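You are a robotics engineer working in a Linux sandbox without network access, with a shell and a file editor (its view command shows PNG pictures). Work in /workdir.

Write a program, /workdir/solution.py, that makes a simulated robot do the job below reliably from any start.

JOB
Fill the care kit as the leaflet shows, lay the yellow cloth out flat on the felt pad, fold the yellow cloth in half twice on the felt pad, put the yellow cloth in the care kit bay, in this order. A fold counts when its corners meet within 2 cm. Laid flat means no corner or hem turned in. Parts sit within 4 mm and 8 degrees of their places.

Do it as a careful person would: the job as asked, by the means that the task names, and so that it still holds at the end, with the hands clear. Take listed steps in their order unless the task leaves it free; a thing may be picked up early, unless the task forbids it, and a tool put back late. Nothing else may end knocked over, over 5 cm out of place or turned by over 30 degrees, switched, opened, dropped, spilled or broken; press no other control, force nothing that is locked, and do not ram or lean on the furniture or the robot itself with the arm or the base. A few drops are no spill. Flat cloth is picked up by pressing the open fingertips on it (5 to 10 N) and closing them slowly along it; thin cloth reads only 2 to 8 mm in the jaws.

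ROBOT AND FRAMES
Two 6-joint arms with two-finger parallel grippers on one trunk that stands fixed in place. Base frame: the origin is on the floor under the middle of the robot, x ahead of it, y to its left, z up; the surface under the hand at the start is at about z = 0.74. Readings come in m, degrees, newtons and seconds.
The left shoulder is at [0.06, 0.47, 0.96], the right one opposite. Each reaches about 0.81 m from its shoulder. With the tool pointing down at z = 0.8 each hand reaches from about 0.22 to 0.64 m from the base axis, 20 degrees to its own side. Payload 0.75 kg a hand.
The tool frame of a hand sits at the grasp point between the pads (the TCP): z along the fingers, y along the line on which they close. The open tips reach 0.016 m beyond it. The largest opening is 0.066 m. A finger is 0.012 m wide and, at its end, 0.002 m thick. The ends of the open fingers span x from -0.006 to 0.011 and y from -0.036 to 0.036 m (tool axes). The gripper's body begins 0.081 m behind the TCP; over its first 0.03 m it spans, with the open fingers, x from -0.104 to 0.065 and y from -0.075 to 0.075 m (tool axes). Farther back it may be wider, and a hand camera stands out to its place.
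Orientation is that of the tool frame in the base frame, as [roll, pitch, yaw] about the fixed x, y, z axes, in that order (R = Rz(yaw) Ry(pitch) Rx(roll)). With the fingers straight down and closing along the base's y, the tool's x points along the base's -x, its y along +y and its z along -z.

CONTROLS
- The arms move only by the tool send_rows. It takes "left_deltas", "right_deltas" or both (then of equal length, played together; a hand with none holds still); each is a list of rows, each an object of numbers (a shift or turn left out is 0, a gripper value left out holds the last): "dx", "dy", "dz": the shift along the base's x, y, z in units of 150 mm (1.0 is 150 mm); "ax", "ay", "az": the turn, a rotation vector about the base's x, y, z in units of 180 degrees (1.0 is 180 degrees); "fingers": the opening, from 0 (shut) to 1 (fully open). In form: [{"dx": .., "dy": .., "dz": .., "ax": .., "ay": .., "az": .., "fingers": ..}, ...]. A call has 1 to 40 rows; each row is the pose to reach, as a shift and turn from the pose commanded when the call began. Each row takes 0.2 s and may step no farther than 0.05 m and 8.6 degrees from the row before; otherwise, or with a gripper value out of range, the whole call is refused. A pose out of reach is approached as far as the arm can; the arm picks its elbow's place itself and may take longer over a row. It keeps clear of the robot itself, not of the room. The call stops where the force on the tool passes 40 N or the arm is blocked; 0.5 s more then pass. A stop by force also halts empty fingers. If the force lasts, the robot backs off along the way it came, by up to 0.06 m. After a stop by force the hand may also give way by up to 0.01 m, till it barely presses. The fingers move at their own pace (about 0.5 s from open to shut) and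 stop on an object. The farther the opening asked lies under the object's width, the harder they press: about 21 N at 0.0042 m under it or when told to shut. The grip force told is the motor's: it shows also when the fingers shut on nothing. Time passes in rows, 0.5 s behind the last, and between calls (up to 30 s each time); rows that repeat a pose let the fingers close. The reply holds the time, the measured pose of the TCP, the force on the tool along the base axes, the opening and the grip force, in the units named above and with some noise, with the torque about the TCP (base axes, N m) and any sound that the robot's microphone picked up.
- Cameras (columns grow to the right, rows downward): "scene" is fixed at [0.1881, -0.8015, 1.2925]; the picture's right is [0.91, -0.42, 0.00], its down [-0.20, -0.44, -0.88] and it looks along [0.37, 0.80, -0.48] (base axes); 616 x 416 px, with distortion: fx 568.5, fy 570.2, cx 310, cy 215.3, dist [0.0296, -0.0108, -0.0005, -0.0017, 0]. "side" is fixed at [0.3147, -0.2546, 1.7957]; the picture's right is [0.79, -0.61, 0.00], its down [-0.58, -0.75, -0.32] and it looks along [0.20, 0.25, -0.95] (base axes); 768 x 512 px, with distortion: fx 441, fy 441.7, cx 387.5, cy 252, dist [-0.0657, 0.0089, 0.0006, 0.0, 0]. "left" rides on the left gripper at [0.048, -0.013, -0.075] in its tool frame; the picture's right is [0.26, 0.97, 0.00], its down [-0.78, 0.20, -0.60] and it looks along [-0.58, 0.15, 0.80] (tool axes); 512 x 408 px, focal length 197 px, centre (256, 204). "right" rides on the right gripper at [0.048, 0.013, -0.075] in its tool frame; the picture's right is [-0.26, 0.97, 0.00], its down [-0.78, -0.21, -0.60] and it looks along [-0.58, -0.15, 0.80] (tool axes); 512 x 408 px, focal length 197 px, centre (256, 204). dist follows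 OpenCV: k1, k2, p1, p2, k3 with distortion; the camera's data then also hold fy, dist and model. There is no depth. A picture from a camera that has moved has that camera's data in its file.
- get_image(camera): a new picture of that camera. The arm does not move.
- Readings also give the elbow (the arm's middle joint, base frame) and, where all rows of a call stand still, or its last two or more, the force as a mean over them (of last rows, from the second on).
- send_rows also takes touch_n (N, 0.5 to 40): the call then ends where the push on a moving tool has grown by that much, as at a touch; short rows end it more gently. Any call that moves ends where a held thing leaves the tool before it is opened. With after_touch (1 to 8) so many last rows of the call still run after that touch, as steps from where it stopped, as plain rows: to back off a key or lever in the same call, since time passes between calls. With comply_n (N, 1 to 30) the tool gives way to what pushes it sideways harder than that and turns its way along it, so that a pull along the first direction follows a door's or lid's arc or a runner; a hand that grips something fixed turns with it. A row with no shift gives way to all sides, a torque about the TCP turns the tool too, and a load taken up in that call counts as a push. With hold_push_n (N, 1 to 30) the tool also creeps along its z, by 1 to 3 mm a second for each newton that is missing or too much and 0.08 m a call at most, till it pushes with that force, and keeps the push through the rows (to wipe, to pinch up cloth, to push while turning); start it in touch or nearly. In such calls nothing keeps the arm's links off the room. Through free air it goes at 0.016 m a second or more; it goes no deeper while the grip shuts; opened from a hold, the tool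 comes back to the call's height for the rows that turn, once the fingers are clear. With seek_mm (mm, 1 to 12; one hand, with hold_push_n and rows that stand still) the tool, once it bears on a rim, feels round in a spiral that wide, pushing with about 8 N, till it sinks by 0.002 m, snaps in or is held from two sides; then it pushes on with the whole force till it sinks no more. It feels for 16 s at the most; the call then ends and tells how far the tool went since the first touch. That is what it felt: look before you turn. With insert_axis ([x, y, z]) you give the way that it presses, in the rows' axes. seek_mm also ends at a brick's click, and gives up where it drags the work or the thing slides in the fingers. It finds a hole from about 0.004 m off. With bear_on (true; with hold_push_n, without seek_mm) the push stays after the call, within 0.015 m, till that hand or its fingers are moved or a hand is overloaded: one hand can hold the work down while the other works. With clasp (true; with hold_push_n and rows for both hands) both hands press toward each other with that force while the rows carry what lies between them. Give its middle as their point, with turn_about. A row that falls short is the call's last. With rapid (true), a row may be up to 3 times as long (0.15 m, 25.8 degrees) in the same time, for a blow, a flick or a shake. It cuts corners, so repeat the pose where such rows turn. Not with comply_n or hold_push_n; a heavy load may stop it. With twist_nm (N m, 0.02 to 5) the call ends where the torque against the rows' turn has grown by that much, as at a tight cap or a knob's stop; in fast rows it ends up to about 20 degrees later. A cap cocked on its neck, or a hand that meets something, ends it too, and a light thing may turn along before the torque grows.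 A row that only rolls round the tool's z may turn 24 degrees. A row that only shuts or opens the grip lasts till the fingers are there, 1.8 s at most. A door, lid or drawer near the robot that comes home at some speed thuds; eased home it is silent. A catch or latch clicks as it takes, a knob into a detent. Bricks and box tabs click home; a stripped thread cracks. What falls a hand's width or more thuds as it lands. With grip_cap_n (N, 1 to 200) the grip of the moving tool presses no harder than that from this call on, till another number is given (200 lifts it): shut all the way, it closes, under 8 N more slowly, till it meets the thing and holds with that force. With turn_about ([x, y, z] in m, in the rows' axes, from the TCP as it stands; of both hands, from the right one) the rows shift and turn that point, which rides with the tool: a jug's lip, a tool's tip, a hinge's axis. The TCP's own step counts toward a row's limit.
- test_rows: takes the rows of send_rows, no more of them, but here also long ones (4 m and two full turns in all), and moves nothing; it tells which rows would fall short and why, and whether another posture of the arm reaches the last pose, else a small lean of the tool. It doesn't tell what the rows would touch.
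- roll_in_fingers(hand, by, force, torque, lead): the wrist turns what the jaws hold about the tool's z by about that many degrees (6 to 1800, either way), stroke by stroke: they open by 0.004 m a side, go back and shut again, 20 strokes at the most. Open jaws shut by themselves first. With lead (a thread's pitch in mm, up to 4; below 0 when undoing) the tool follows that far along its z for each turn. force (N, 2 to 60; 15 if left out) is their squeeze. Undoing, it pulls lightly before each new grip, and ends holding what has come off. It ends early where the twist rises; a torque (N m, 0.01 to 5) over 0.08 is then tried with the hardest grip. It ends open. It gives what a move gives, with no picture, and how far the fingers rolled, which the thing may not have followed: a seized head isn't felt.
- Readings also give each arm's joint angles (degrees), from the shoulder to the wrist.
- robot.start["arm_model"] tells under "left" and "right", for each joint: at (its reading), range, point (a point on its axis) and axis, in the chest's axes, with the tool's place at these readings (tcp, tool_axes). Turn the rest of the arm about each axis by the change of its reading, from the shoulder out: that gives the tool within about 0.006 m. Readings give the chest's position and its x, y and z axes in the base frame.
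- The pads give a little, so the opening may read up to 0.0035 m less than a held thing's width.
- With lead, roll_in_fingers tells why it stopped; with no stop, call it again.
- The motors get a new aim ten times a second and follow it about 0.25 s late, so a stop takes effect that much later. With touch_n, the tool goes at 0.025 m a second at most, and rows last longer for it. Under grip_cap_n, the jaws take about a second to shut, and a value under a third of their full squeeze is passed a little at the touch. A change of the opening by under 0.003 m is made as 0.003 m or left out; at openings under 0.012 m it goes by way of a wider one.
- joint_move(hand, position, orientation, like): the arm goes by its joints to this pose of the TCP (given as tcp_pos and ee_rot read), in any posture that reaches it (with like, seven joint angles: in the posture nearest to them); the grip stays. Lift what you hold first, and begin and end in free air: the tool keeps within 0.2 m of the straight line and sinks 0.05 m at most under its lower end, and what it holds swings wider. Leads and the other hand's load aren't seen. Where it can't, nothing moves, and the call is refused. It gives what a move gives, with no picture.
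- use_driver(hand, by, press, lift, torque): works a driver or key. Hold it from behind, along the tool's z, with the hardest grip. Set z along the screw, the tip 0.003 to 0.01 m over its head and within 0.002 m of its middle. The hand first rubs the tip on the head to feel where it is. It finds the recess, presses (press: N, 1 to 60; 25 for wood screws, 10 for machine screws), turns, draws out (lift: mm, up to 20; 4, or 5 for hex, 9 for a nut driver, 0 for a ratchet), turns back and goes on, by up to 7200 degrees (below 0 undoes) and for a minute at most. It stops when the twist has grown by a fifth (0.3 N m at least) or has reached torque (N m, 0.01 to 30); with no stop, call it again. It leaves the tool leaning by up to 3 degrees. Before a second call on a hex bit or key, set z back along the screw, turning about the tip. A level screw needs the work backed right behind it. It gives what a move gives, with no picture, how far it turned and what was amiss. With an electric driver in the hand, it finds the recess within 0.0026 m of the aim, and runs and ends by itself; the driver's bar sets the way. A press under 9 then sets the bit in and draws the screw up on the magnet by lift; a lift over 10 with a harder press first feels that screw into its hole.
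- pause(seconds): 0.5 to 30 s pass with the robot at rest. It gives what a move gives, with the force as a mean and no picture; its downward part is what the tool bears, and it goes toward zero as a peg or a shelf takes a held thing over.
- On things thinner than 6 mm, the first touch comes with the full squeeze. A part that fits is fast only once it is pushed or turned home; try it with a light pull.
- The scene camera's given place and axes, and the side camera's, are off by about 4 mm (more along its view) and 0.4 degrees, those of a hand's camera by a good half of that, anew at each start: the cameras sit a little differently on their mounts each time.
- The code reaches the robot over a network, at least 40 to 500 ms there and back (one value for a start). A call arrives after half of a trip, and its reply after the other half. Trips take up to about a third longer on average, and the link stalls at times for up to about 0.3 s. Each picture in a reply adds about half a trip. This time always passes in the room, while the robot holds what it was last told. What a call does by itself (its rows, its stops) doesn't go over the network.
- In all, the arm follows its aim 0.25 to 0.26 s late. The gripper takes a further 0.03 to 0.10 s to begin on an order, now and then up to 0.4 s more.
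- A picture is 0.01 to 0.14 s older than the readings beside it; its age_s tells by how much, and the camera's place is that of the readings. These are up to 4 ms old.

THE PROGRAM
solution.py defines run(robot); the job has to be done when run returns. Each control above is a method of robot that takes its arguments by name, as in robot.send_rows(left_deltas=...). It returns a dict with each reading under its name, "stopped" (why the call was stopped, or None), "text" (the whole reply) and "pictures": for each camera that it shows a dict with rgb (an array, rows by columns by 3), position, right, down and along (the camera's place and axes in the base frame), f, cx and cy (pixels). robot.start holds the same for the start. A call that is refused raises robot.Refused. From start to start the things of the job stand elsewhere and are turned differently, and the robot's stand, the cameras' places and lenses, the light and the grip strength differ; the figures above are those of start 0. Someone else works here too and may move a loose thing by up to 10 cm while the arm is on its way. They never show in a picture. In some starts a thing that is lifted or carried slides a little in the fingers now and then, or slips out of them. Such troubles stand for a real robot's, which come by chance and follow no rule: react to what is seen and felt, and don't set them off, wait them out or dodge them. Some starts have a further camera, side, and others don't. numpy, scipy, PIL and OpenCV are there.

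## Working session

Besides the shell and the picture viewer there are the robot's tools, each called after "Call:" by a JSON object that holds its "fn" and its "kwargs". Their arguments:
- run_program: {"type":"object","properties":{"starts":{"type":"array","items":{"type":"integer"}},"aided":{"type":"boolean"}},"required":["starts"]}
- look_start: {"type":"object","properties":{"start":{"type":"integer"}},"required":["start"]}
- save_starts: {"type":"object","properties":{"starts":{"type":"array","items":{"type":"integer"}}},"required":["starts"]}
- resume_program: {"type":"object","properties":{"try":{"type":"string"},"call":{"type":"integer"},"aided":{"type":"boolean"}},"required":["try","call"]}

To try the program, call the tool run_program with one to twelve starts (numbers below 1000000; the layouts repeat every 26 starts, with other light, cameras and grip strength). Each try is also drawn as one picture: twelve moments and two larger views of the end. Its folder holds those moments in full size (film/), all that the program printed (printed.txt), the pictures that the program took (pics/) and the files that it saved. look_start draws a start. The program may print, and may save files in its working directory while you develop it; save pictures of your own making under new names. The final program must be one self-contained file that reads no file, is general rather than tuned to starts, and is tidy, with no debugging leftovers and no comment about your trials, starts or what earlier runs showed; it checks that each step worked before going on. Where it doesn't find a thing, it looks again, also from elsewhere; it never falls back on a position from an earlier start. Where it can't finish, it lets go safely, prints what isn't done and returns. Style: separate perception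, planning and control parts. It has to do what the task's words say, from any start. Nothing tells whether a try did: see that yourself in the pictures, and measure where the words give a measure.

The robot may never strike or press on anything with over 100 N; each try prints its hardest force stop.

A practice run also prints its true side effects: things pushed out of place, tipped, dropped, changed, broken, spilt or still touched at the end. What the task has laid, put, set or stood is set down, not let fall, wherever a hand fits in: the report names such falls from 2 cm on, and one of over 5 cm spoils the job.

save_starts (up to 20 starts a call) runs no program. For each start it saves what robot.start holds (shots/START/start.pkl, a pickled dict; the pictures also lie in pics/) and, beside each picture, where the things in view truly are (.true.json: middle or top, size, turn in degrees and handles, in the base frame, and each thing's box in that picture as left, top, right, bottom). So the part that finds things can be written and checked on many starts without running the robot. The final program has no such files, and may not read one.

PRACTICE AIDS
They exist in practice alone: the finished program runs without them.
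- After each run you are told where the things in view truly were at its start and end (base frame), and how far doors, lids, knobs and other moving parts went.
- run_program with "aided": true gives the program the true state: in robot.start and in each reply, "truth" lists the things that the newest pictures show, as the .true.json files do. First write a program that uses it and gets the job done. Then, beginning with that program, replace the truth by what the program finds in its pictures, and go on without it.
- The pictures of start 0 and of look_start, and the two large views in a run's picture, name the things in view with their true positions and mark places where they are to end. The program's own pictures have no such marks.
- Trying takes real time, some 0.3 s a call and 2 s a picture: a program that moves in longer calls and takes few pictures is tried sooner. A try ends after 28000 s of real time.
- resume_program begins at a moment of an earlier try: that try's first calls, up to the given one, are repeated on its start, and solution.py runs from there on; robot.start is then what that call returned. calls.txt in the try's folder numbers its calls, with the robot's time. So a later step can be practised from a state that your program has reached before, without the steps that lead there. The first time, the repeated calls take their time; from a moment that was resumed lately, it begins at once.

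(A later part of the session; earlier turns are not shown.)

View /workdir/view/a.png

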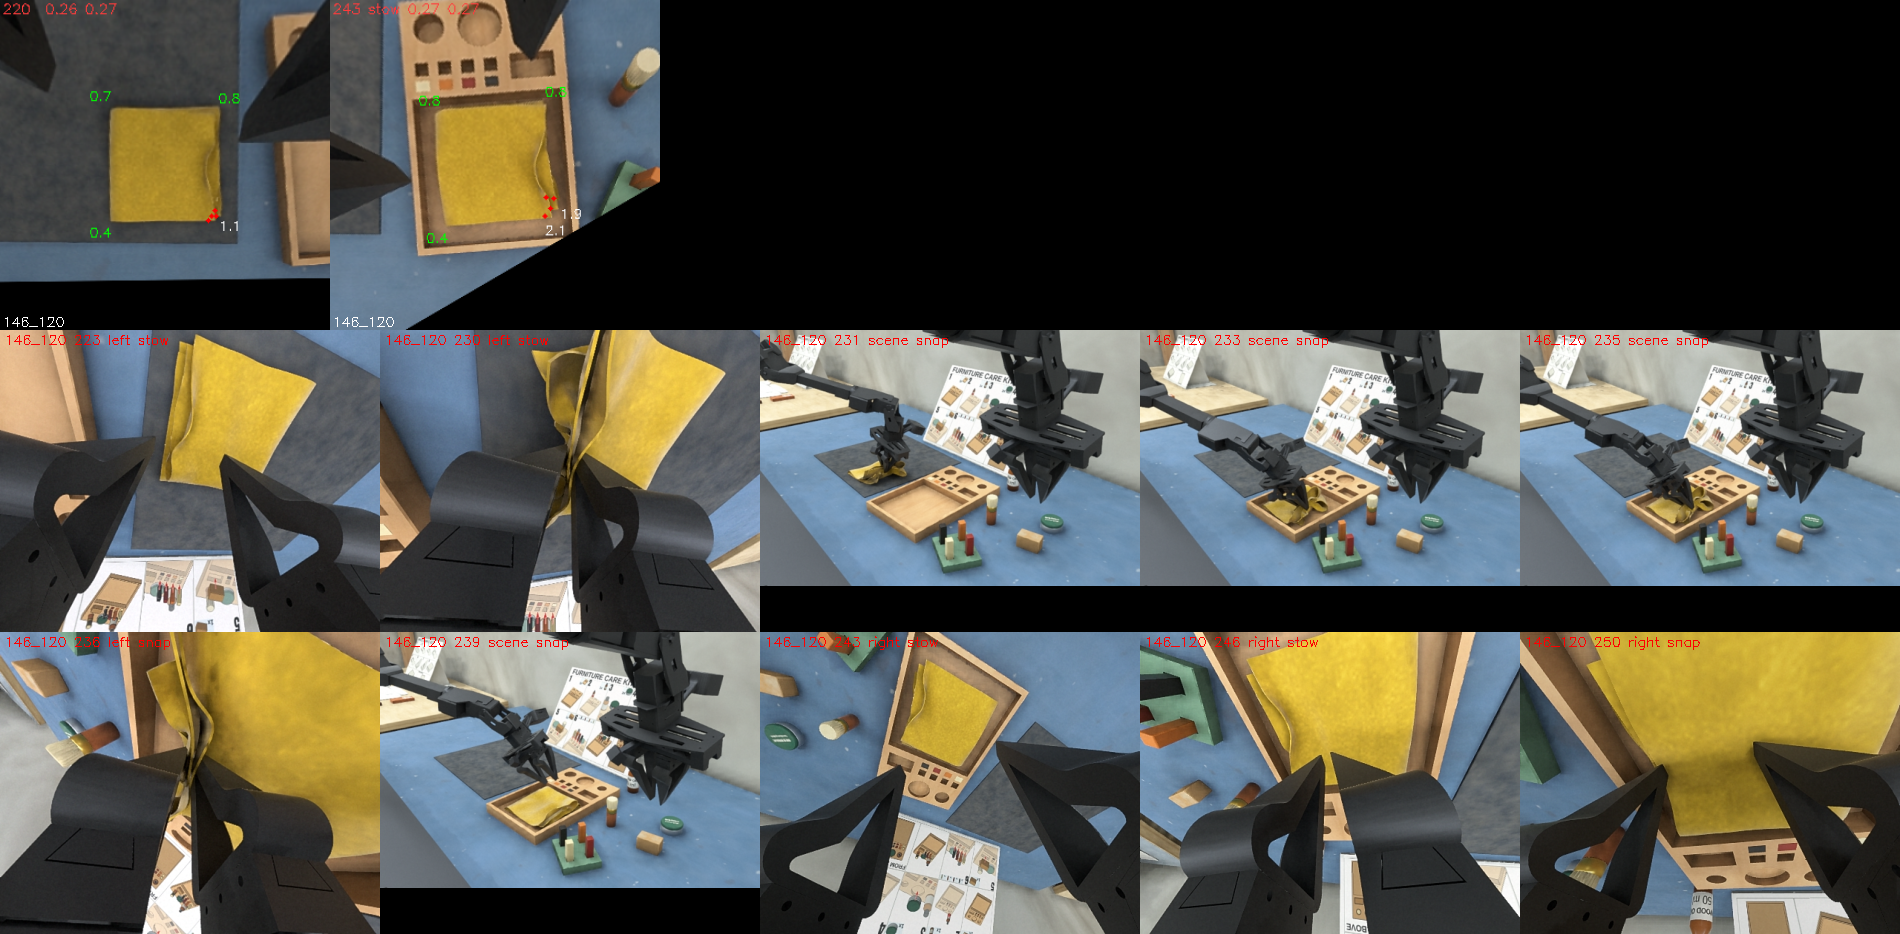

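```bash
cd /workdir; wc -l dev/src/*.py; cat dev/src/g_cloth.py dev/src/h_run.py
```

```text
   196 dev/src/a_geometry.py
   295 dev/src/b_models.py
   664 dev/src/c_perception.py
   204 dev/src/c_sight.py
   243 dev/src/d_planning.py
   328 dev/src/d_zcloth.py
   178 dev/src/e_control.py
   291 dev/src/e_zcloth.py
   370 dev/src/f_job.py
   326 dev/src/g_cloth.py
    23 dev/src/h_run.py
  3118 total


# ======================================================================================
# The job: the cloth
# ======================================================================================


class ClothWork:
    """Looks at the cloth, takes the one step that its state asks for, and looks again.

    `stage` is the last state that was seen on the pad: None, or the number of folds."""

    PATIENCE = 2400     # seconds

    def __init__(self, job):
        self.job, self.scene = job, job.scene
        self.left, self.right = self.arms = job.arms
        self.hands = Pinches(job.scene, job.travel)
        self.around, self.stage, self.stowed = None, None, False
        self.unravelled = 0     # how often it has been begun with from a heap
        self.effort = 0         # the steps and mishaps since it last came a stage farther
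        self.mends = None       # its areas before the mends since it was laid out; nought before a rub

    @property
    def pad(self):
        pose = self.scene.things["pad"].pose
        return upright(*pose.p[:2], FELT, wrap(pose.yaw, np.pi))

    @property
    def bay(self):
        pose = self.scene.things["tray"].pose @ upright(*BAY.centre, BAY.bottom)
        return upright(*pose.p, wrap(pose.yaw, np.pi / 2))

    def on_pad(self, x=0.0, y=0.0, yaw=0.0):
        """A pose relative to where the middle of the flat cloth's near hem is to lie."""
        return self.pad @ upright(*(np.array([0.014 + x, 0.026 + CLOTH_SIDE / 2 + y]) - PAD.solids[0].half), 0, yaw)

    def off_pad(self, cloth):
        """A shift toward where all of the cloth is well on the pad, first away from the tray; none if it lies on it."""
        points, half = self.pad.local(cloth.outline)[:, :2], np.array(PAD.solids[0].half)
        if (np.abs(points) < half - 0.001).all():
            return np.zeros(3)
        ahead, aside = np.maximum(0, 0.012 - half - points.min(0)) - np.maximum(0, points.max(0) + 0.012 - half)
        return self.pad.R @ [ahead * (aside < 0.03), aside, 0]

    def view(self, arm, target, distance):
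        """A view from above, square to the table, with the other hand blanked out."""
        other = self.job.other(arm)
        turn = -15 - bearing(target - arm.kin.shoulder) / DEG if arm is self.left else 0
        view = self.job.look_at(arm, target, distance, turn, -5, alone=other not in self.hands.grips)
        view.hide_arm(other)
        return view

    def look(self, around, distance=0.5):
        """The cloth, from as many views as it takes to see all of it."""
        views, places = [], [around, self.pad.p, self.pad.p - [0.22, 0, 0], self.bay.p]
        while places and len(views) < 5:
            place = places.pop(0)
            arm = self.right if place[1] < self.bay.p[1] + 0.07 else self.left
            arm = self.job.other(arm) if arm in self.hands.grips else arm
            views.append(self.view(arm, place, distance))
            if views[-1].registered["tray"] is False and not self.hands.grips:
                self.job.find_tray()
            cloth = Cloth(views, self.scene)
            if cloth.found and (not cloth.cut.any() or self.hands.grips or len(views) == 5):
                SHOW(cloth, views)
                return cloth
            if cloth.found:
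                places.insert(0, cloth.outline[cloth.cut].mean(0))
        raise Mishap("the cloth is not found")

    def finish(self):
        """Works till the cloth lies folded in the bay, or the time for it is up."""
        deadline = self.job.clock + self.PATIENCE
        while not self.stowed and self.job.clock < deadline:
            try:
                self.step()
            except Mishap as mishap:
                LOG("MISHAP", mishap)
                self.effort += 2
                self.put_down()

    def step(self):
        """Sees whether the cloth lies folded in the bay, and otherwise brings it a step nearer to that."""
        if self.around is None:
            self.around = self.pad.p
            self.scene.table_edge = table_edge(self.view(self.left, self.pad.p - [0.25, 0, 0], 0.4))
        cloth = self.look(self.around, 0.5 if self.stage is None else 0.36)
        self.around, folds = cloth.middle, cloth.folds()
        self.effort += 1
        if folds and (self.stage is None or folds > self.stage + 1):
            folds = None
        if folds == 2:
            self.job.find_tray()
        if folds == 2 and cloth.beyond(self.bay, BAY.half) < 0.003 * max(1, self.effort - 1):
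            self.stowed = True
        elif folds is None or self.effort > 16:
            self.stage = None
            self.open_up(cloth)
        elif folds == 0 and self.stage != 0 and self.off_pad(cloth).any():
            self.slide(cloth, self.off_pad(cloth))
        elif folds == 0 and self.stage != 0 and not cloth.is_flat(0.955, 0.263, 1.3) and len(self.mends or []) < 3:
            self.mend(cloth)
        else:
            self.stage, self.effort = folds, self.effort * (folds == self.stage)
            (self.fold_once, self.fold_again, self.stow)[folds](cloth)

    def lay(self, lay, wish):
        """Lifts the cloth, draws it taut if both hands hold it, and lays it down in the lane nearest to a wished one."""
        hands, both = self.hands, len(self.hands.grips) == 2
        span = np.clip(hands.span - 0.005, 0.12, 0.3) * both
        lane = lay.lane(self.scene, self.arms, hands.grips, span, wish)
        self.around = lane.apply([np.mean(lay.area, axis=0)[0], 0, 0])
        top = lay.stops(lane, hands.grips, span)[0]
        hands.carry([halfway(hands.now(), top), top], pace=0.035)
        if both:
            span = hands.stretch(self.left, self.right)
            lane = lay.lane(self.scene, self.arms, hands.grips, span, wish)
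            hands.carry(lay.stops(lane, hands.grips, span)[:1])
        self.job.link.call("pause", seconds=0.5)
        hands.carry(lay.stops(lane, hands.grips, span)[1:])
        return lane

    def put_down(self):
        """Lets go of the cloth, after lowering it if it hangs."""
        hands = self.hands
        for arm in [arm for arm in hands.grips if not hands.holds(arm)]:
            hands.release(arm, push=0)
        for arm in [arm for arm in self.arms if arm not in hands.grips and arm.gap < 0.02]:
            with suppress(Mishap):
                arm.grip(PINCH_GAP)
        with suppress(Mishap):
            for arm in [arm for arm in self.arms if hands.grips and arm not in hands.grips]:
                self.job.park(arm)
            if any(spot.p[2] > FELT + 0.15 for spot in hands.now().values()):
                self.lay(TRIANGLE if len(hands.grips) == 2 else TRAIL, self.on_pad(-0.06))
        with suppress(Mishap):
            if any(spot.p[2] > FELT + 0.04 for spot in hands.now().values()):
                hands.carry([{arm: spot.raised(FELT + 0.03 - spot.p[2]) for arm, spot in hands.now().items()}])
        hands.release(*hands.grips, push=0)

    def slide(self, cloth, shift):
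        """One stroke that draws the cloth along as it lies, by the edge or the corner that leads."""
        box, sides = cloth.box()
        way = unit(self.pad.R.T @ shift)
        handle = way / np.max(np.abs(way[:2]) / (sides / 2 - 0.025))
        start = box.apply(handle - way * 0.035 * np.abs(np.sin(2 * bearing(way))))
        stroke = unit(shift) * min(np.linalg.norm(shift) + 0.01, 0.15)
        LOG("  slide", start.round(3), shift.round(3), round(box.yaw / DEG))
        self.hands.slide(self.left, cloth, start, start + stroke)
        self.around = cloth.middle + stroke

    # ---- laying it out

    def open_up(self, cloth):
        """Mends a cloth that lies nearly flat; else lays it out, by two open corners or after unravelling it."""
        if self.mends is not None and len(self.mends) < 4 and self.effort <= 16 and cloth.area > 0.84 * CLOTH_SIDE ** 2:
            return self.mend(cloth)
        pair = near_corners(cloth, self.right, self.left, self.scene)
        if pair and self.effort < 6:
            self.effort += 3
            self.hands.pinch(pair)
        else:
            self.unravel(cloth)
        self.lay_flat()

    def mend(self, cloth):
        """Pulls the worst corner into place. Where it is turned under, a rub inward unrolls it first."""
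        corner, goal = cloth.worst_corner()
        if self.scene.from_tray(goal.p) < 0.02 or self.scene.from_tray(cloth.outline).min() < -0.005:
            return self.slide(cloth, self.pad.R @ [0, 0.04, 0])
        inward, edge = -heading_vector(goal.yaw + np.pi / 4), cloth.nearest(goal.p)
        lack, last = np.linalg.norm(edge - goal.p), (self.mends or [None])[-1]
        rub = 0 not in (self.mends or []) and lack > 0.01 and (corner.flaw > 1.15 or (last and cloth.area < last + 0.01 * CLOTH_SIDE ** 2))
        self.mends = (self.mends or []) + [0 if rub else cloth.area]
        LOG("  mend", bool(rub), round(corner.flaw, 1), (goal.local(corner.point)[:2] * 1000).round(), (goal.local(edge)[:2] * 1000).round(), TRUE(goal.p))
        if rub:
            way = unit((edge - goal.p) * [1, 1, 0] + inward * 0.004)
            start = nip(self.scene.ground(edge + way * (lack + 0.015)), bearing(way))
            self.hands.rub(self.left, cloth, start, way * min(2 * lack + 0.012, 0.1))
        elif np.linalg.norm(corner.point - goal.p) > 0.016:
            start = nip(self.scene.ground(corner.point + corner.inward * 0.016), bearing(corner.inward))
            self.hands.rub(self.left, cloth, start, (goal.p - corner.point) * [1, 1, 0] - inward * 0.012)
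        else:
            self.hands.smooth(self.left, corner.point, -inward)

    def unravel(self, cloth):
        """Passes from hold to hold, till the hands have two neighbouring corners."""
        self.unravelled, self.effort, self.mends = self.unravelled + 1, 0, None
        self.hands.pinch({self.left: first_pinch(cloth, self.left, self.scene, self.unravelled)})
        cornered = self.take_lowest()
        if not self.take_apex(cornered):
            self.take_neighbour()

    def take_lowest(self):
        """Trails the cloth down from the left hand; the right hand takes the end that lands first. Tells whether by a corner.

        An end that doesn't lie open is taken well inside, where the pinch leaves no crease in a corner."""
        for lay in (TRAIL, SHORT_TRAIL):
            self.job.park(self.right)
            lane = self.lay(lay, upright(0.28, 0, TABLE, 82 * DEG))
            for last in (False, True):
                cloth = self.look(lane.apply([0.08, 0, 0]), 0.28)
                tip = cloth.tip(-lane.R[:, 0])
                cornered = tip.flaw < 0.8 and VARIANT()
                LOG("  tip", lane.local(tip.point).round(2), round(tip.flaw, 1), cornered)
                tip = tip if cornered else cloth.inside(tip.point, 0.06)
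                if pinch_cost(self.right, tip, self.scene) < 25:
                    self.hands.pinch({self.right: tip})
                    return cornered
                if last:
                    break
                spot = self.hands.now()[self.left]
                self.hands.carry([{self.left: spot.shifted(lane.R[:, 0] * max(0.12 - lane.local(tip.point)[0], 0.035))}])
        raise Mishap("the end of the cloth is out of reach")

    def take_apex(self, cornered):
        """Lays the cloth down from any two points; the left hand takes the corner that comes to lie open.

        Tells whether a whole hem runs from there to a corner in the right hand."""
        lane = self.lay(TRIANGLE, self.on_pad(-0.06))
        self.hands.release(self.left)
        cloth, held = self.look(lane.apply([0.15, 0.03, 0]), 0.36), tip_of(self.right.pose)
        corner = apex(cloth, lane, held, self.left, self.scene)
        whole = cornered and hem_runs(corner, held, 0.15)
        LOG("  apex", lane.local(corner.point).round(2), corner.lengths.round(2), round(np.linalg.norm(corner.point - held), 3), round(wrap(bearing(held - corner.point) - bearing(corner.inward)) / DEG), whole)
        self.hands.pinch({self.left: corner}, turn=135 * DEG)
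        return whole

    def take_neighbour(self):
        """Lays the hem down that hangs from the left hand; the right hand takes its other end."""
        lane = self.lay(SLANT, self.on_pad(0, -0.12, 55 * DEG))
        self.hands.release(self.right, push=0)
        spot = self.hands.now()[self.left]
        self.hands.carry([{self.left: spot.shifted(lane.R @ [0.11, 0, -0.025])}])
        cloth = self.look(spot.p - 0.1 * lane.R[:, 0] - 0.05 * UP, 0.28)
        corner = neighbour(cloth, tip_of(self.left.pose), self.right, self.scene)
        LOG("  spread", round(cloth.area / CLOTH_SIDE ** 2, 2), corner is not None)
        self.hands.pinch({self.right: corner or hem_end(cloth, lane, self.right, self.scene)})

    def lay_flat(self):
        self.mends = []
        self.lay(FLAT, self.on_pad())
        self.hands.release(*self.arms)

    # ---- folding it

    def fold_once(self, cloth):
        """Lifts the near hem, rolls half of the cloth over, and brings the hem down on the other one."""
        spots = hem_spots(cloth, self.scene)
        middle, span = (spots[0].p + spots[1].p) / 2, np.linalg.norm(spots[0].p - spots[1].p)
        if min(scoop_options(self.right.kin, spots[0], self.hands.obstacles, 2 * DEG)[1], default=np.inf) > 20:
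            goal = IN_REACH.lane(self.scene, self.arms, self.arms, span, self.on_pad(-0.05))
            return self.slide(cloth, (goal.apply([BITES[1], 0, 0]) - middle) * [1, 1, 0])
        self.hands.scoop(cloth, dict(zip((self.right, self.left), spots)), 1, sides={self.left.kin: [-90]})
        span, aside = self.hands.span, np.clip(self.on_pad().local(middle)[1], 0, 0.04)
        lane = HALF.lane(self.scene, self.arms, self.arms, span, self.on_pad(0.01, aside))
        self.around = lane.apply([0.07, 0, 0])
        for shortest in (0.262, 0.25):
            self.hands.carry(HALF.stops(lane, self.arms, span))
            if hem := self.lower_hem(lane, shortest):
                over, down = ONTO_HEM.stops(hem, self.arms, span)
                self.hands.carry([over], pace=0.015)
                self.hands.leave(down)
                self.job.park(self.right)
                for side in (1, -1):
                    self.hands.smooth(self.left, hem.apply([0, side * CLOTH_SIDE / 2, 0]), hem.R @ unit(np.array([-1.0, side, 0])), 2)
                return
        raise Mishap("the lower corners don't lie open")

    def lower_hem(self, lane, shortest):
        """The lane at the middle of the hem that lies; None unless the left hand's camera sees both corners open."""
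        ends, aim = [], self.left.pose.R
        for side, turn, lean, tilt in ((1, -85, -20, 5), (-1, -65, 34, 15)):
            self.hands.turn(self.left, lane.R @ rot_y(tilt * DEG) @ tool_rotation(turn * DEG, lean * DEG))
            view = self.scene.look(self.left)
            view.hide_arm(self.right)
            cloth = Cloth([view], self.scene)
            corner = cloth.corner_near(lane.apply([0, side * CLOTH_SIDE / 2, 0]), 0.06)
            LOG("  below", corner and ((lane.local(corner.point) * 1000).round().tolist(), round(float(corner.flaw), 1), TRUE(corner.point), TRUE(cloth.squared(corner, lane))))
            if corner and corner.flaw < 3:
                ends.append(cloth.squared(corner, lane))
        self.hands.turn(self.left, aim)
        if len(ends) < 2 or np.linalg.norm(ends[0] - ends[1]) < shortest:
            return None
        return upright(*np.mean(ends, axis=0)[:2], FELT, bearing(ends[0] - ends[1]) - np.pi / 2)

    def fold_again(self, cloth):
        """Scoops up the left end of the strip, turns it over onto the right end, and smooths it out."""
        start, stops, end = arch(cloth, self.scene)
        self.hands.scoop(cloth, {self.left: start}, 2)
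        self.around = (cloth.middle + end.p) / 2
        self.hands.carry([{self.left: stop} for stop in stops])
        self.hands.comb(self.left, end.raised(0.011))
        corner = cloth.rectangle()[0]
        self.hands.smooth(self.left, corner, unit((corner - end.apply([-0.015, 0, 0])) * [1, 1, 0]), 4)

    # ---- stowing it

    def stow(self, cloth):
        """Draws the folded cloth over the rim of the bay by its open side, so that no layer can slip."""
        start = open_side(cloth, self.scene)
        stops = into_bay(start, self.bay)
        arm = self.left if overreach(self.right.kin, start.p) > 0 else self.right
        LOG("  stow", arm.hand, self.bay.local(start.p).round(3), round(start.yaw / DEG))
        self.job.park(self.job.other(arm))
        self.hands.scoop(cloth, {arm: start}, 4)
        self.around, aside = self.bay.p, start.R[:, 1] * start.local(tip_of(arm.pose))[1]
        self.hands.carry([{arm: stop.shifted(aside)} for stop in stops[:-1]], pace=0.015)
        SNAP()
        self.hands.carry([{arm: stop.shifted(aside)} for stop in stops[-1:]], pace=0.015)
        SNAP(); PIC(arm)
        self.hands.release(arm, gap=BITES[4] + 0.004, push=0)
        SNAP()


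def VARIANT():
    return True


def SNAP():
    pass


def SHOW(cloth, views):
    pass


# ======================================================================================
# The job as a whole
# ======================================================================================


def run(robot):
    job = Job(robot)
    kit, cloth = KitWork(job), ClothWork(job)
    try:
        job.survey()
        kit.fill()
        cloth.finish()
        kit.fill()
    except Mishap as mishap:
        print(f"Given up: {mishap}.")
    for arm in job.arms:
        with suppress(Mishap):
            job.park(arm)
    undone = [f"the {part.name} is not in its pocket" for part in kit.missing]
    undone += ["the cloth does not lie folded twice in the bay"] * (not cloth.stowed)
    print("Not done: " + "; ".join(undone) + "." if undone else "Done.")
```

```bash
cd /workdir; cat dev/src/d_zcloth.py
```

```text
# ======================================================================================
# Planning: postures for hands that work on the cloth, and lanes to lay it down in
# ======================================================================================

INSET = 0.036       # how far along its two hems a corner is held
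PINCH_GAP = 0.042
BITES = {1: 0.021, 2: 0.038, 4: 0.038}      # how far inside their edge so many layers are scooped up
LAYER = 0.0008      # the thickness of a layer under a fingertip


def nip(tip, inward, dip=0.0):
    """The pose of a pinched spot of the cloth. Its x points into the cloth, and dips by an angle."""
    return Pose(rot_z(inward) @ rot_y(dip), np.array(tip, float))


def tip_of(pose):
    return pose.apply(TIPS)


def pinch_spot(corner, scene):
    depth = INSET * np.sqrt(2) if corner.angle < 130 * DEG else 0.022
    return nip(scene.ground(corner.point + corner.inward * depth), bearing(corner.inward))


def pinch_stroke(corner, scene):
    """The spots at which a pinch begins and ends. At a corner the hand goes inward as it shuts, not to pull on the hems."""
    spot = pinch_spot(corner, scene)
    return spot.shifted(-corner.inward * PINCH_GAP / 2 * (corner.angle < 130 * DEG)), spot


def farthest(kin, spots):
    return max(spots, key=lambda spot: overreach(kin, spot.p, spare=1))


def pinch_cost(arm, corner, scene):
    """How awkward it is for an arm to pinch a corner; infinite where it can't, or the fingers have no room."""
    stroke, things = pinch_stroke(corner, scene), scene.others("pad")
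    fingers = stroke[1].apply(list(itertools.product((-0.03, 0.01), (-0.033, 0.033), [0.01])))
    costs = pinch_options(arm.kin, farthest(arm.kin, stroke), things)[1]
    return min(costs, default=np.inf) if room(fingers, things).min() > 0.002 else np.inf


def tip_options(kin, tip, R, costs, things, near=None, turn=0.0):
    """The best postures that bring the fingertips to a point in one of many rotations, and their costs.

    They are near to a given posture, and leave room for a later turn about the vertical."""
    postures, span = kin.postures(R, tip - R @ TIPS)
    postures = postures[:, 0]
    roll = np.maximum(np.abs(postures[:, 5]), np.abs(postures[:, 5] - kin.side * turn))
    costs = costs + (np.maximum(0, span - 0.58) / 0.012) ** 2 + (postures[:, 3] / (60 * DEG)) ** 2
    costs += (np.maximum(0, 25 * DEG - postures[:, 4]) / (10 * DEG)) ** 2 + (roll / (110 * DEG)) ** 4
    if near is not None:
        costs += (((postures - near)[:, 3:] / (50 * DEG)) ** 2).sum(1)
    usable = np.flatnonzero(kin.within_limits(postures) & (span < 0.598) & (postures[:, 4] > 6 * DEG) & (postures[:, 0] < 73.5 * DEG))
    ranks = np.unique(np.geomspace(1, 4000, 600).astype(int)) - 1
    best = usable[np.argsort(costs[usable])[ranks[ranks < len(usable)]]]
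    _, joints, R, tcp = kin.chain(postures[best])
    body = room(BODY_POINTS @ R.swapaxes(-1, -2) + tcp[:, None], things).min(1)
    forearm = room(np.linspace(joints[:, 2], joints[:, 3], 8, axis=1), things).min(1) - FOREARM_RADIUS
    space = np.minimum(body, forearm)
    costs = costs[best] + (np.maximum(0, 0.02 - space) / 0.006) ** 2
    return postures[best][space > 0.005], costs[space > 0.005]


def pinch_options(kin, spot, things, turn=0.0):
    """Postures to pinch or press a spot in: the jaws close level and about across its x."""
    skew, lean, back = np.array(list(itertools.product(range(-45, 46, 5), range(-40, 56, 2), (0, 180)))).T
    R = tool_rotation(spot.yaw + (skew + back) * DEG, lean * DEG)
    return tip_options(kin, spot.p, R, (skew / 14) ** 2 + (lean / 25) ** 2 + back / 120, things, turn=turn)


def scoop_options(kin, spot, things, tilt, sides=None, skews=range(-25, 26, 5)):
    """Postures to scoop up an edge in: the jaws close about along the spot's x, the inner finger raised by a tilt.

    `sides` may tell, by the arms' kinematics, which way round a hand is to be."""
    side, skew, lean = np.array(list(itertools.product((sides or {}).get(kin, (-90, 90)), skews, range(-40, 56, 2)))).T
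    closing = rot_z(spot.yaw + skew * DEG)
    R = closing @ rot_y(-tilt) @ tool_rotation(side * DEG, lean * DEG)
    return tip_options(kin, spot.p, R, (skew / 7) ** 2 + (lean / 25) ** 2, things)


def scoop_pose(spot, R, gap, tilt):
    """The tool with its outer fingertip on the ground and the inner one over a spot, turned from a rotation to a tilt."""
    closing = R[:, 1] * np.sign(R[:, 1] @ spot.R[:, 0])
    turn = rot_exp(unit(np.cross(closing, UP)) * (tilt - np.arcsin(closing[2])))
    return Pose(turn @ R, spot.p + turn @ closing * [-1, -1, 1] * gap / 2 - turn @ R @ TIPS)


def carry_options(kin, spot, grip, things, near, ease):
    """Postures to hold a spot in. The lower it is, the closer the hand keeps to the rotation that it asks for."""
    turn, out, aside = np.array(list(itertools.product(range(-60, 61, 12), range(-36, 100, 4), range(-40, 41, 10)))).T * DEG
    outward = unit((spot.p - kin.shoulder) * [1, 1, 0])
    R = rot_exp(out[:, None] * np.cross(outward, UP) + aside[:, None] * outward) @ rot_z(turn) @ spot.R @ grip
    slack = np.interp(spot.p[2] - FELT, [0.02, 0.12], [12 * DEG, 30 * DEG]) * ease
    firm = 1 + 8 * (spot.p[2] < FELT + 0.06) * FIRM()
    return tip_options(kin, spot.p, R, (firm * turn ** 2 + out ** 2 + aside ** 2) / slack ** 2, things, near)


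def FIRM():
    return 0


def gripper_balls(kin, postures):
    _, _, R, tcp = kin.chain(postures)
    return BALLS[:, :3] @ R.swapaxes(-1, -2) + tcp[:, None]


def side_by_side(options):
    """From each arm's postures and costs, the cheapest choice that keeps the grippers apart: (cost, postures)."""
    if not all(len(costs) for _, costs in options.values()):
        return np.inf, None
    if len(options) == 1:
        (arm, (postures, costs)), = options.items()
        return costs.min(), {arm: postures[np.argmin(costs)]}
    one, other = (gripper_balls(arm.kin, postures) for arm, (postures, _) in options.items())
    apart = np.min([cdist(one[:, i], other[:, j]) - BALLS[i, 3] - BALLS[j, 3]
                    for i, j in itertools.product(range(len(BALLS)), repeat=2)], axis=0)
    costs = np.add.outer(*[costs for _, costs in options.values()]) + (np.maximum(0, 0.03 - apart) / 0.008) ** 2
    costs[apart < 0.008] = np.inf
    choice = np.unravel_index(np.argmin(costs), costs.shape)
    return costs[choice], {arm: postures[i] for (arm, (postures, _)), i in zip(options.items(), choice)}


def tip_line(ways, pace):
    """For arms that move in step from one posture to another: the postures that keep the tips on straight lines."""
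    ends = {arm: [arm.kin.forward(posture) @ Pose(np.eye(3), TIPS) for posture in way] for arm, way in ways.items()}
    steps = {arm: start.step_to(end) for arm, (start, end) in ends.items()}
    count = int(max(max(np.linalg.norm(step[3:]) / pace, np.linalg.norm(step[:3]) / (6 * DEG)) for step in steps.values())) + 1
    lines = {}
    for arm, step in steps.items():
        poses = [ends[arm][0].nudged(step * share) for share in np.arange(1, count + 1) / count]
        lines[arm] = [arm.kin.postures(pose.R, pose.apply(-TIPS))[0][0] for pose in poses]
    return lines


def halfway(start, end):
    """A stop between two stops: well over the table, and with two hands as far apart as they are."""
    tips = np.array([[stop[arm].p for arm in end] for stop in (start, end)])
    across = tips[:, -1] - tips[:, 0]
    half = unit(across.sum(0)) * np.linalg.norm(across, axis=1).min() / 2
    middle = np.maximum(tips.mean((0, 1)), [0, -np.inf, FELT + (0.22 if len(end) == 2 else 0.36)])
    return {arm: Pose(start[arm].nudged(start[arm].step_to(end[arm]) / 2).R, middle + side * half) for arm, side in zip(end, (-1, 1))}


def overreach(kin, tips, spare=0.0):
    """How far fingertips lie outside of what an arm reaches with ease, and with some to spare."""
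    way = tips - kin.shoulder
    distance = np.linalg.norm(way[..., :2], axis=-1)
    limit = np.interp(tips[..., 2] - FELT, [0, 0.05, 0.11, 0.2], [0.70, 0.745, 0.775, 0.79])
    inward = (kin.side * np.arctan2(way[..., 1], way[..., 0]) - 69 * DEG) * distance
    return np.maximum(0, np.max([distance - limit, 0.18 - distance, inward], axis=0) + spare)


@dataclass
class Lay:
    """A way to lay the cloth down, in the frame of a lane.

    The hands pass in step through `path`, as x and height, to either side of the lane's x. The cloth will run from
    the right and the left one in the directions `splay`; while it hangs, they aim in the directions `aloft`. The
    corners `area` are to lie on the bare top, and `corners` tells which hand is to pinch the cloth next, and where,
    give or take `spare`. In these points, y counts in half widths."""

    path: list
    splay: tuple
    aloft: tuple
    area: list
    corners: dict
    spare: float = 0.02
    turns: range = range(-20, 21, 5)
    dip: float = 0

    def stops(self, lane, arms, span):
        def spot(x, height, side):
            inward = np.interp(height, [0.035, 0.2], [self.splay[side], self.aloft[side]])
            return lane @ nip([x, (side - 0.5) * span, height], inward * DEG, self.dip * DEG)

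        return [{arm: spot(x, height, int(arm.hand == "left")) for arm in arms} for x, height in self.path]

    def lane(self, scene, arms, holding, span, wish):
        """The lane nearest to a wished one in which the arms reach and the cloth has room."""
        offsets = np.arange(-0.26, 0.13, 0.01)
        ways = np.array(list(itertools.product(offsets, offsets, np.array(self.turns) * DEG)))
        R, p = rot_z(ways[:, 2]) @ wish.R, wish.p + ways * [1, 1, 0]

        def placed(points):
            return np.array(points, float) @ R.swapaxes(-1, -2) + p[:, None]

        def flat(points):
            return np.c_[points, np.zeros(len(points))] * [1, span / 2 + INSET, 0]

        costs, tall = ((ways / [0.06, 0.06, 8 * DEG]) ** 2).sum(1), scene.others("pad", "tray")
        for arm in holding:
            tips = placed([stop[arm].p for stop in self.stops(upright(0, 0, 0), holding, span)])
            costs += (overreach(arm.kin, tips).max(1) / 0.002) ** 2
            costs += sum((np.maximum(0, 0.045 - thing.distance(tips[:, -2:]).min(1)) / 0.003) ** 2 for thing in tall)
        for arm in [arm for arm in arms if arm.hand in self.corners]:
            corner = placed(flat([self.corners[arm.hand]]))[:, 0]
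            costs += (overreach(arm.kin, corner, self.spare) / 0.005) ** 2 + (np.maximum(0, 0.04 - scene.from_pad_edge(corner)) / 0.012) ** 2
        area = flat(self.area)
        area = np.linspace(area, np.roll(area, 1, 0), 6, endpoint=False).reshape(-1, 3)
        area = np.vstack([area, (area + area.mean(0)) / 2])
        area, mirrored = placed(area), placed(area * [1, -1, 1])
        costs += 150 * np.clip((0.025 - scene.from_tray(area)) / 0.04, 0, 1).mean(1)
        for points, give in ((area, 0.003), (mirrored, 0.01)):
            costs += sum((np.maximum(0, 0.025 - thing.distance(points + UP * 0.03).min(1)) / give) ** 2 for thing in tall)
        costs += (np.maximum(0, scene.table_edge + 0.015 - area[..., 0].min(1)) / 0.008) ** 2
        best = np.argmin(costs)
        LOG("lane", p[best].round(3), round(bearing(R[best][:, 0]) / DEG), round(costs[best], 1))
        return Pose(R[best], scene.ground(p[best]))


def _across(near, far):
    return [(near, -1), (far, -1), (far, 1), (near, 1)]


_NEAR_CORNERS = {"right": (INSET, -0.75), "left": (INSET, 0.75)}
# From any one point: the corner farthest from it lands first, and is drawn out straight.
TRAIL = Lay([(-0.07, 0.45), (-0.04, 0.39), (0.16, 0.2), (0.30, 0.13)], (-170, -150), (-170, -150),
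            [(0.01, -1), (0.15, -1.5), (0.15, 1.5), (0.01, 1)], {"right": (0.15, 0)}, 0.03)
# The same where it hangs short.
SHORT_TRAIL = replace(TRAIL, path=[(0, 0.31), (0.03, 0.23), (0.16, 0.12), (0.26, 0.08)])
# From any two points far apart: a corner comes to point away from the robot.
TRIANGLE = Lay([(0.27, 0.27), (0.27, 0.22), (0.20, 0.18), (0.04, 0.035), (0, 0.012)], (60, -60), (60, -60),
               [(0, -1), (0.22, 0), (0, 1)], {"left": (0.15, 0)})
# With a corner in the left hand: its neighbour lands open where the right hand reaches it.
SLANT = Lay([(-0.075, 0.29), (-0.075, 0.25), (-0.01, 0.215), (0.13, 0.09), (0.13, 0.05)], (15, -135), (15, -135),
            [(-0.01, 1), (-0.01, 0.4), (0.1, 0.4), (0.25, 1)], {"right": (INSET, 0.8)}, 0.045, range(0, 16, 5))
# From two neighbouring corners: all of it lands flat.
FLAT = Lay([(0.335, 0.29), (0.335, 0.25), (0.265, 0.215), (0.08, 0.035), (INSET, 0.007)], (45, -45), (45, -80),
           _across(0, 0.31), _NEAR_CORNERS)
# Where it may lie flat for both hands to reach its near hem.
IN_REACH = Lay([(BITES[1] + 0.01, 0)], (0, 0), (0, 0), _across(0, CLOTH_SIDE), {}, turns=range(1))
# Its far hem stays down all the while, so that it can't curl: it is drawn back, and rolls over as the hands go forward.
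HALF = Lay([(-0.06, 0.11), (-0.11, 0.225), (0, 0.235), (0.10, 0.23), (0.14, 0.12), (0.12, 0.09)], (0, 0), (0, 0), _across(0, 0.15), {})
ONTO_HEM = Lay([(0.024, 0.03), (0.012, 0.007)], (0, 0), (0, 0), _across(0, 0.15), {}, dip=-35)
# The way of one end of the strip onto the other: the share of it that is done, the height and the dip.
ARCH = [(0.3, 0.062, 35), (0.55, 0.075, 50), (0.8, 0.062, 55), (1, 0.035, 45)]
# The way of the folded cloth's open side into the bay: x, y, height and dip.
INTO_BAY = [(-0.004, 0.14, 0.04, 0), (-0.004, 0.10, 0.046, 0), (-0.004, 0.02, 0.04, 0), (-0.004, -0.028, 0.026, -10), (-0.004, -0.033, 0.01, -20),
            (0.007, -0.038, 0.008, -25)]


def near_corners(cloth, right_arm, left_arm, scene):
    """Two open corners, one for each arm, that lie a side apart with the cloth spread beyond them; or None."""
    for right, left in itertools.permutations([corner for corner in cloth.corners if corner.flaw < 1.3], 2):
        across = left.point - right.point
        onward = unit(np.cross(across, UP))
        if (0.88 < np.linalg.norm(across) / CLOTH_SIDE < 1.03 and across[1] > 0.15 and cloth.area > 0.7 * CLOTH_SIDE ** 2
                and ((cloth.outline - right.point) @ onward).min() > -0.035
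                and pinch_cost(right_arm, right, scene) + pinch_cost(left_arm, left, scene) < 25):
            return {right_arm: right, left_arm: left}
    return None


def apex(cloth, lane, held, arm, scene):
    """The most promising corner that points along a lane, far from a held point."""
    def cost(corner):
        distance = np.linalg.norm(corner.point - held)
        return max(corner.flaw, 0.8) - min(corner.lengths.min(), 0.08) / 0.06 + max(0, abs(distance - 0.22) - 0.04) / 0.04

    options = [corner for corner in cloth.corners if corner.flaw < 2.6 and np.linalg.norm(corner.point - held) > 0.15
               and lane.local(corner.point)[0] > 0.1 and corner.inward @ lane.R[:, 0] < -0.3 and pinch_cost(arm, corner, scene) < 25]
    return min(options, key=cost, default=cloth.tip(lane.R[:, 0]))


def hem_runs(corner, held, straight):
    """Whether a corner lies open, with a hem that is seen to run straight for a length toward a held corner, the cloth on its right."""
    return (corner.flaw < 1.5 and 0.21 < np.linalg.norm(corner.point - held) < 0.265 and corner.lengths[1] > straight
            and abs(wrap(bearing(held - corner.point) - bearing(corner.inward) - 41 * DEG)) < 15 * DEG)


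def neighbour(cloth, held, arm, scene):
    """The open corner from which a whole hem runs to a held one; or None."""
    options = [corner for corner in cloth.corners if hem_runs(corner, held, 0.09) and pinch_cost(arm, corner, scene) < 25]
    return min(options, key=lambda corner: corner.flaw, default=None)


def hem_end(cloth, lane, arm, scene):
    """The tip in reach that is nearest to the end of a hem laid down along the left of a lane."""
    tips = [cloth.tip(heading_vector(lane.yaw + turn * DEG)) for turn in (135, 180, 210, 240)]
    return next((tip for tip in tips if pinch_cost(arm, tip, scene) < 25), tips[0])


def first_pinch(cloth, arm, scene, attempt):
    """Where to take up a heap: at best a hem near a corner that lies open, else any corner or edge. Later attempts vary."""
    options = [(3 + min(corner.flaw, 3), corner) for corner in cloth.corners]
    options += [(7, cloth.tip(heading_vector(turn * DEG))) for turn in range(0, 360, 45)]
    for corner in cloth.corners:
        for edge, other, length in zip(corner.edges, corner.edges[::-1], corner.lengths):
            along = min(length - 0.027, 0.06)
            if corner.flaw < 1.2 and along > 0.03:
                hem = Corner.straight(corner.point + edge * along, unit(other - edge * (other @ edge)))
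                options.append((corner.flaw + (0.06 - along) / 0.03, hem))
    costs = [cost + RANDOM.uniform(0, attempt - 1) + pinch_cost(arm, corner, scene) / 8 for cost, corner in options]
    return options[np.argmin(costs)][1]


def hem_spots(cloth, scene, inset=0.028):
    """Where the right and the left hand scoop up the near hem."""
    right, _, _, left = cloth.rectangle()
    along = unit((left - right) * [1, 1, 0])
    inward = np.cross(along, UP)
    spots = [nip(scene.ground(point + inward * BITES[1]), bearing(inward)) for point in (right + along * inset, left - along * inset)]
    return [spot.shifted(inward * (BITES[1] - cloth.depth(spot))) for spot in spots]


def arch(strip, scene, inset=0.046):
    """Where to scoop up the left end of a strip, the stops that turn it over onto the right end, and where that spot lands."""
    near_goal, far_goal, far, near = strip.rectangle()
    way = unit((near_goal - near) * [1, 1, 0])
    start = nip(scene.ground(near + unit(far - near) * inset + way * BITES[2]), bearing(way))
    end = nip(scene.ground(near_goal + unit(far_goal - near_goal) * inset - way * (BITES[2] + 0.004)), bearing(way))
    return start, [nip(start.p + (end.p - start.p) * done + UP * height, start.yaw, dip * DEG) for done, height, dip in ARCH], end


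def open_side(packet, scene):
    """Where to scoop up all four layers."""
    near, far = packet.rectangle()[:2]
    inward = unit(np.cross(UP, far - near))
    return nip(scene.ground((near + far) / 2 + inward * BITES[4]), bearing(inward))


def into_bay(start, bay):
    """The stops that draw the folded cloth from a spot by its open side over the rim of the bay."""
    ahead = [stop for stop in INTO_BAY if stop[1] < max(0, bay.local(start.p)[1] - 0.01)]
    return [start.raised(0.028)] + [bay @ nip([x, y, z], 90 * DEG, dip * DEG) for x, y, z, dip in ahead]
```

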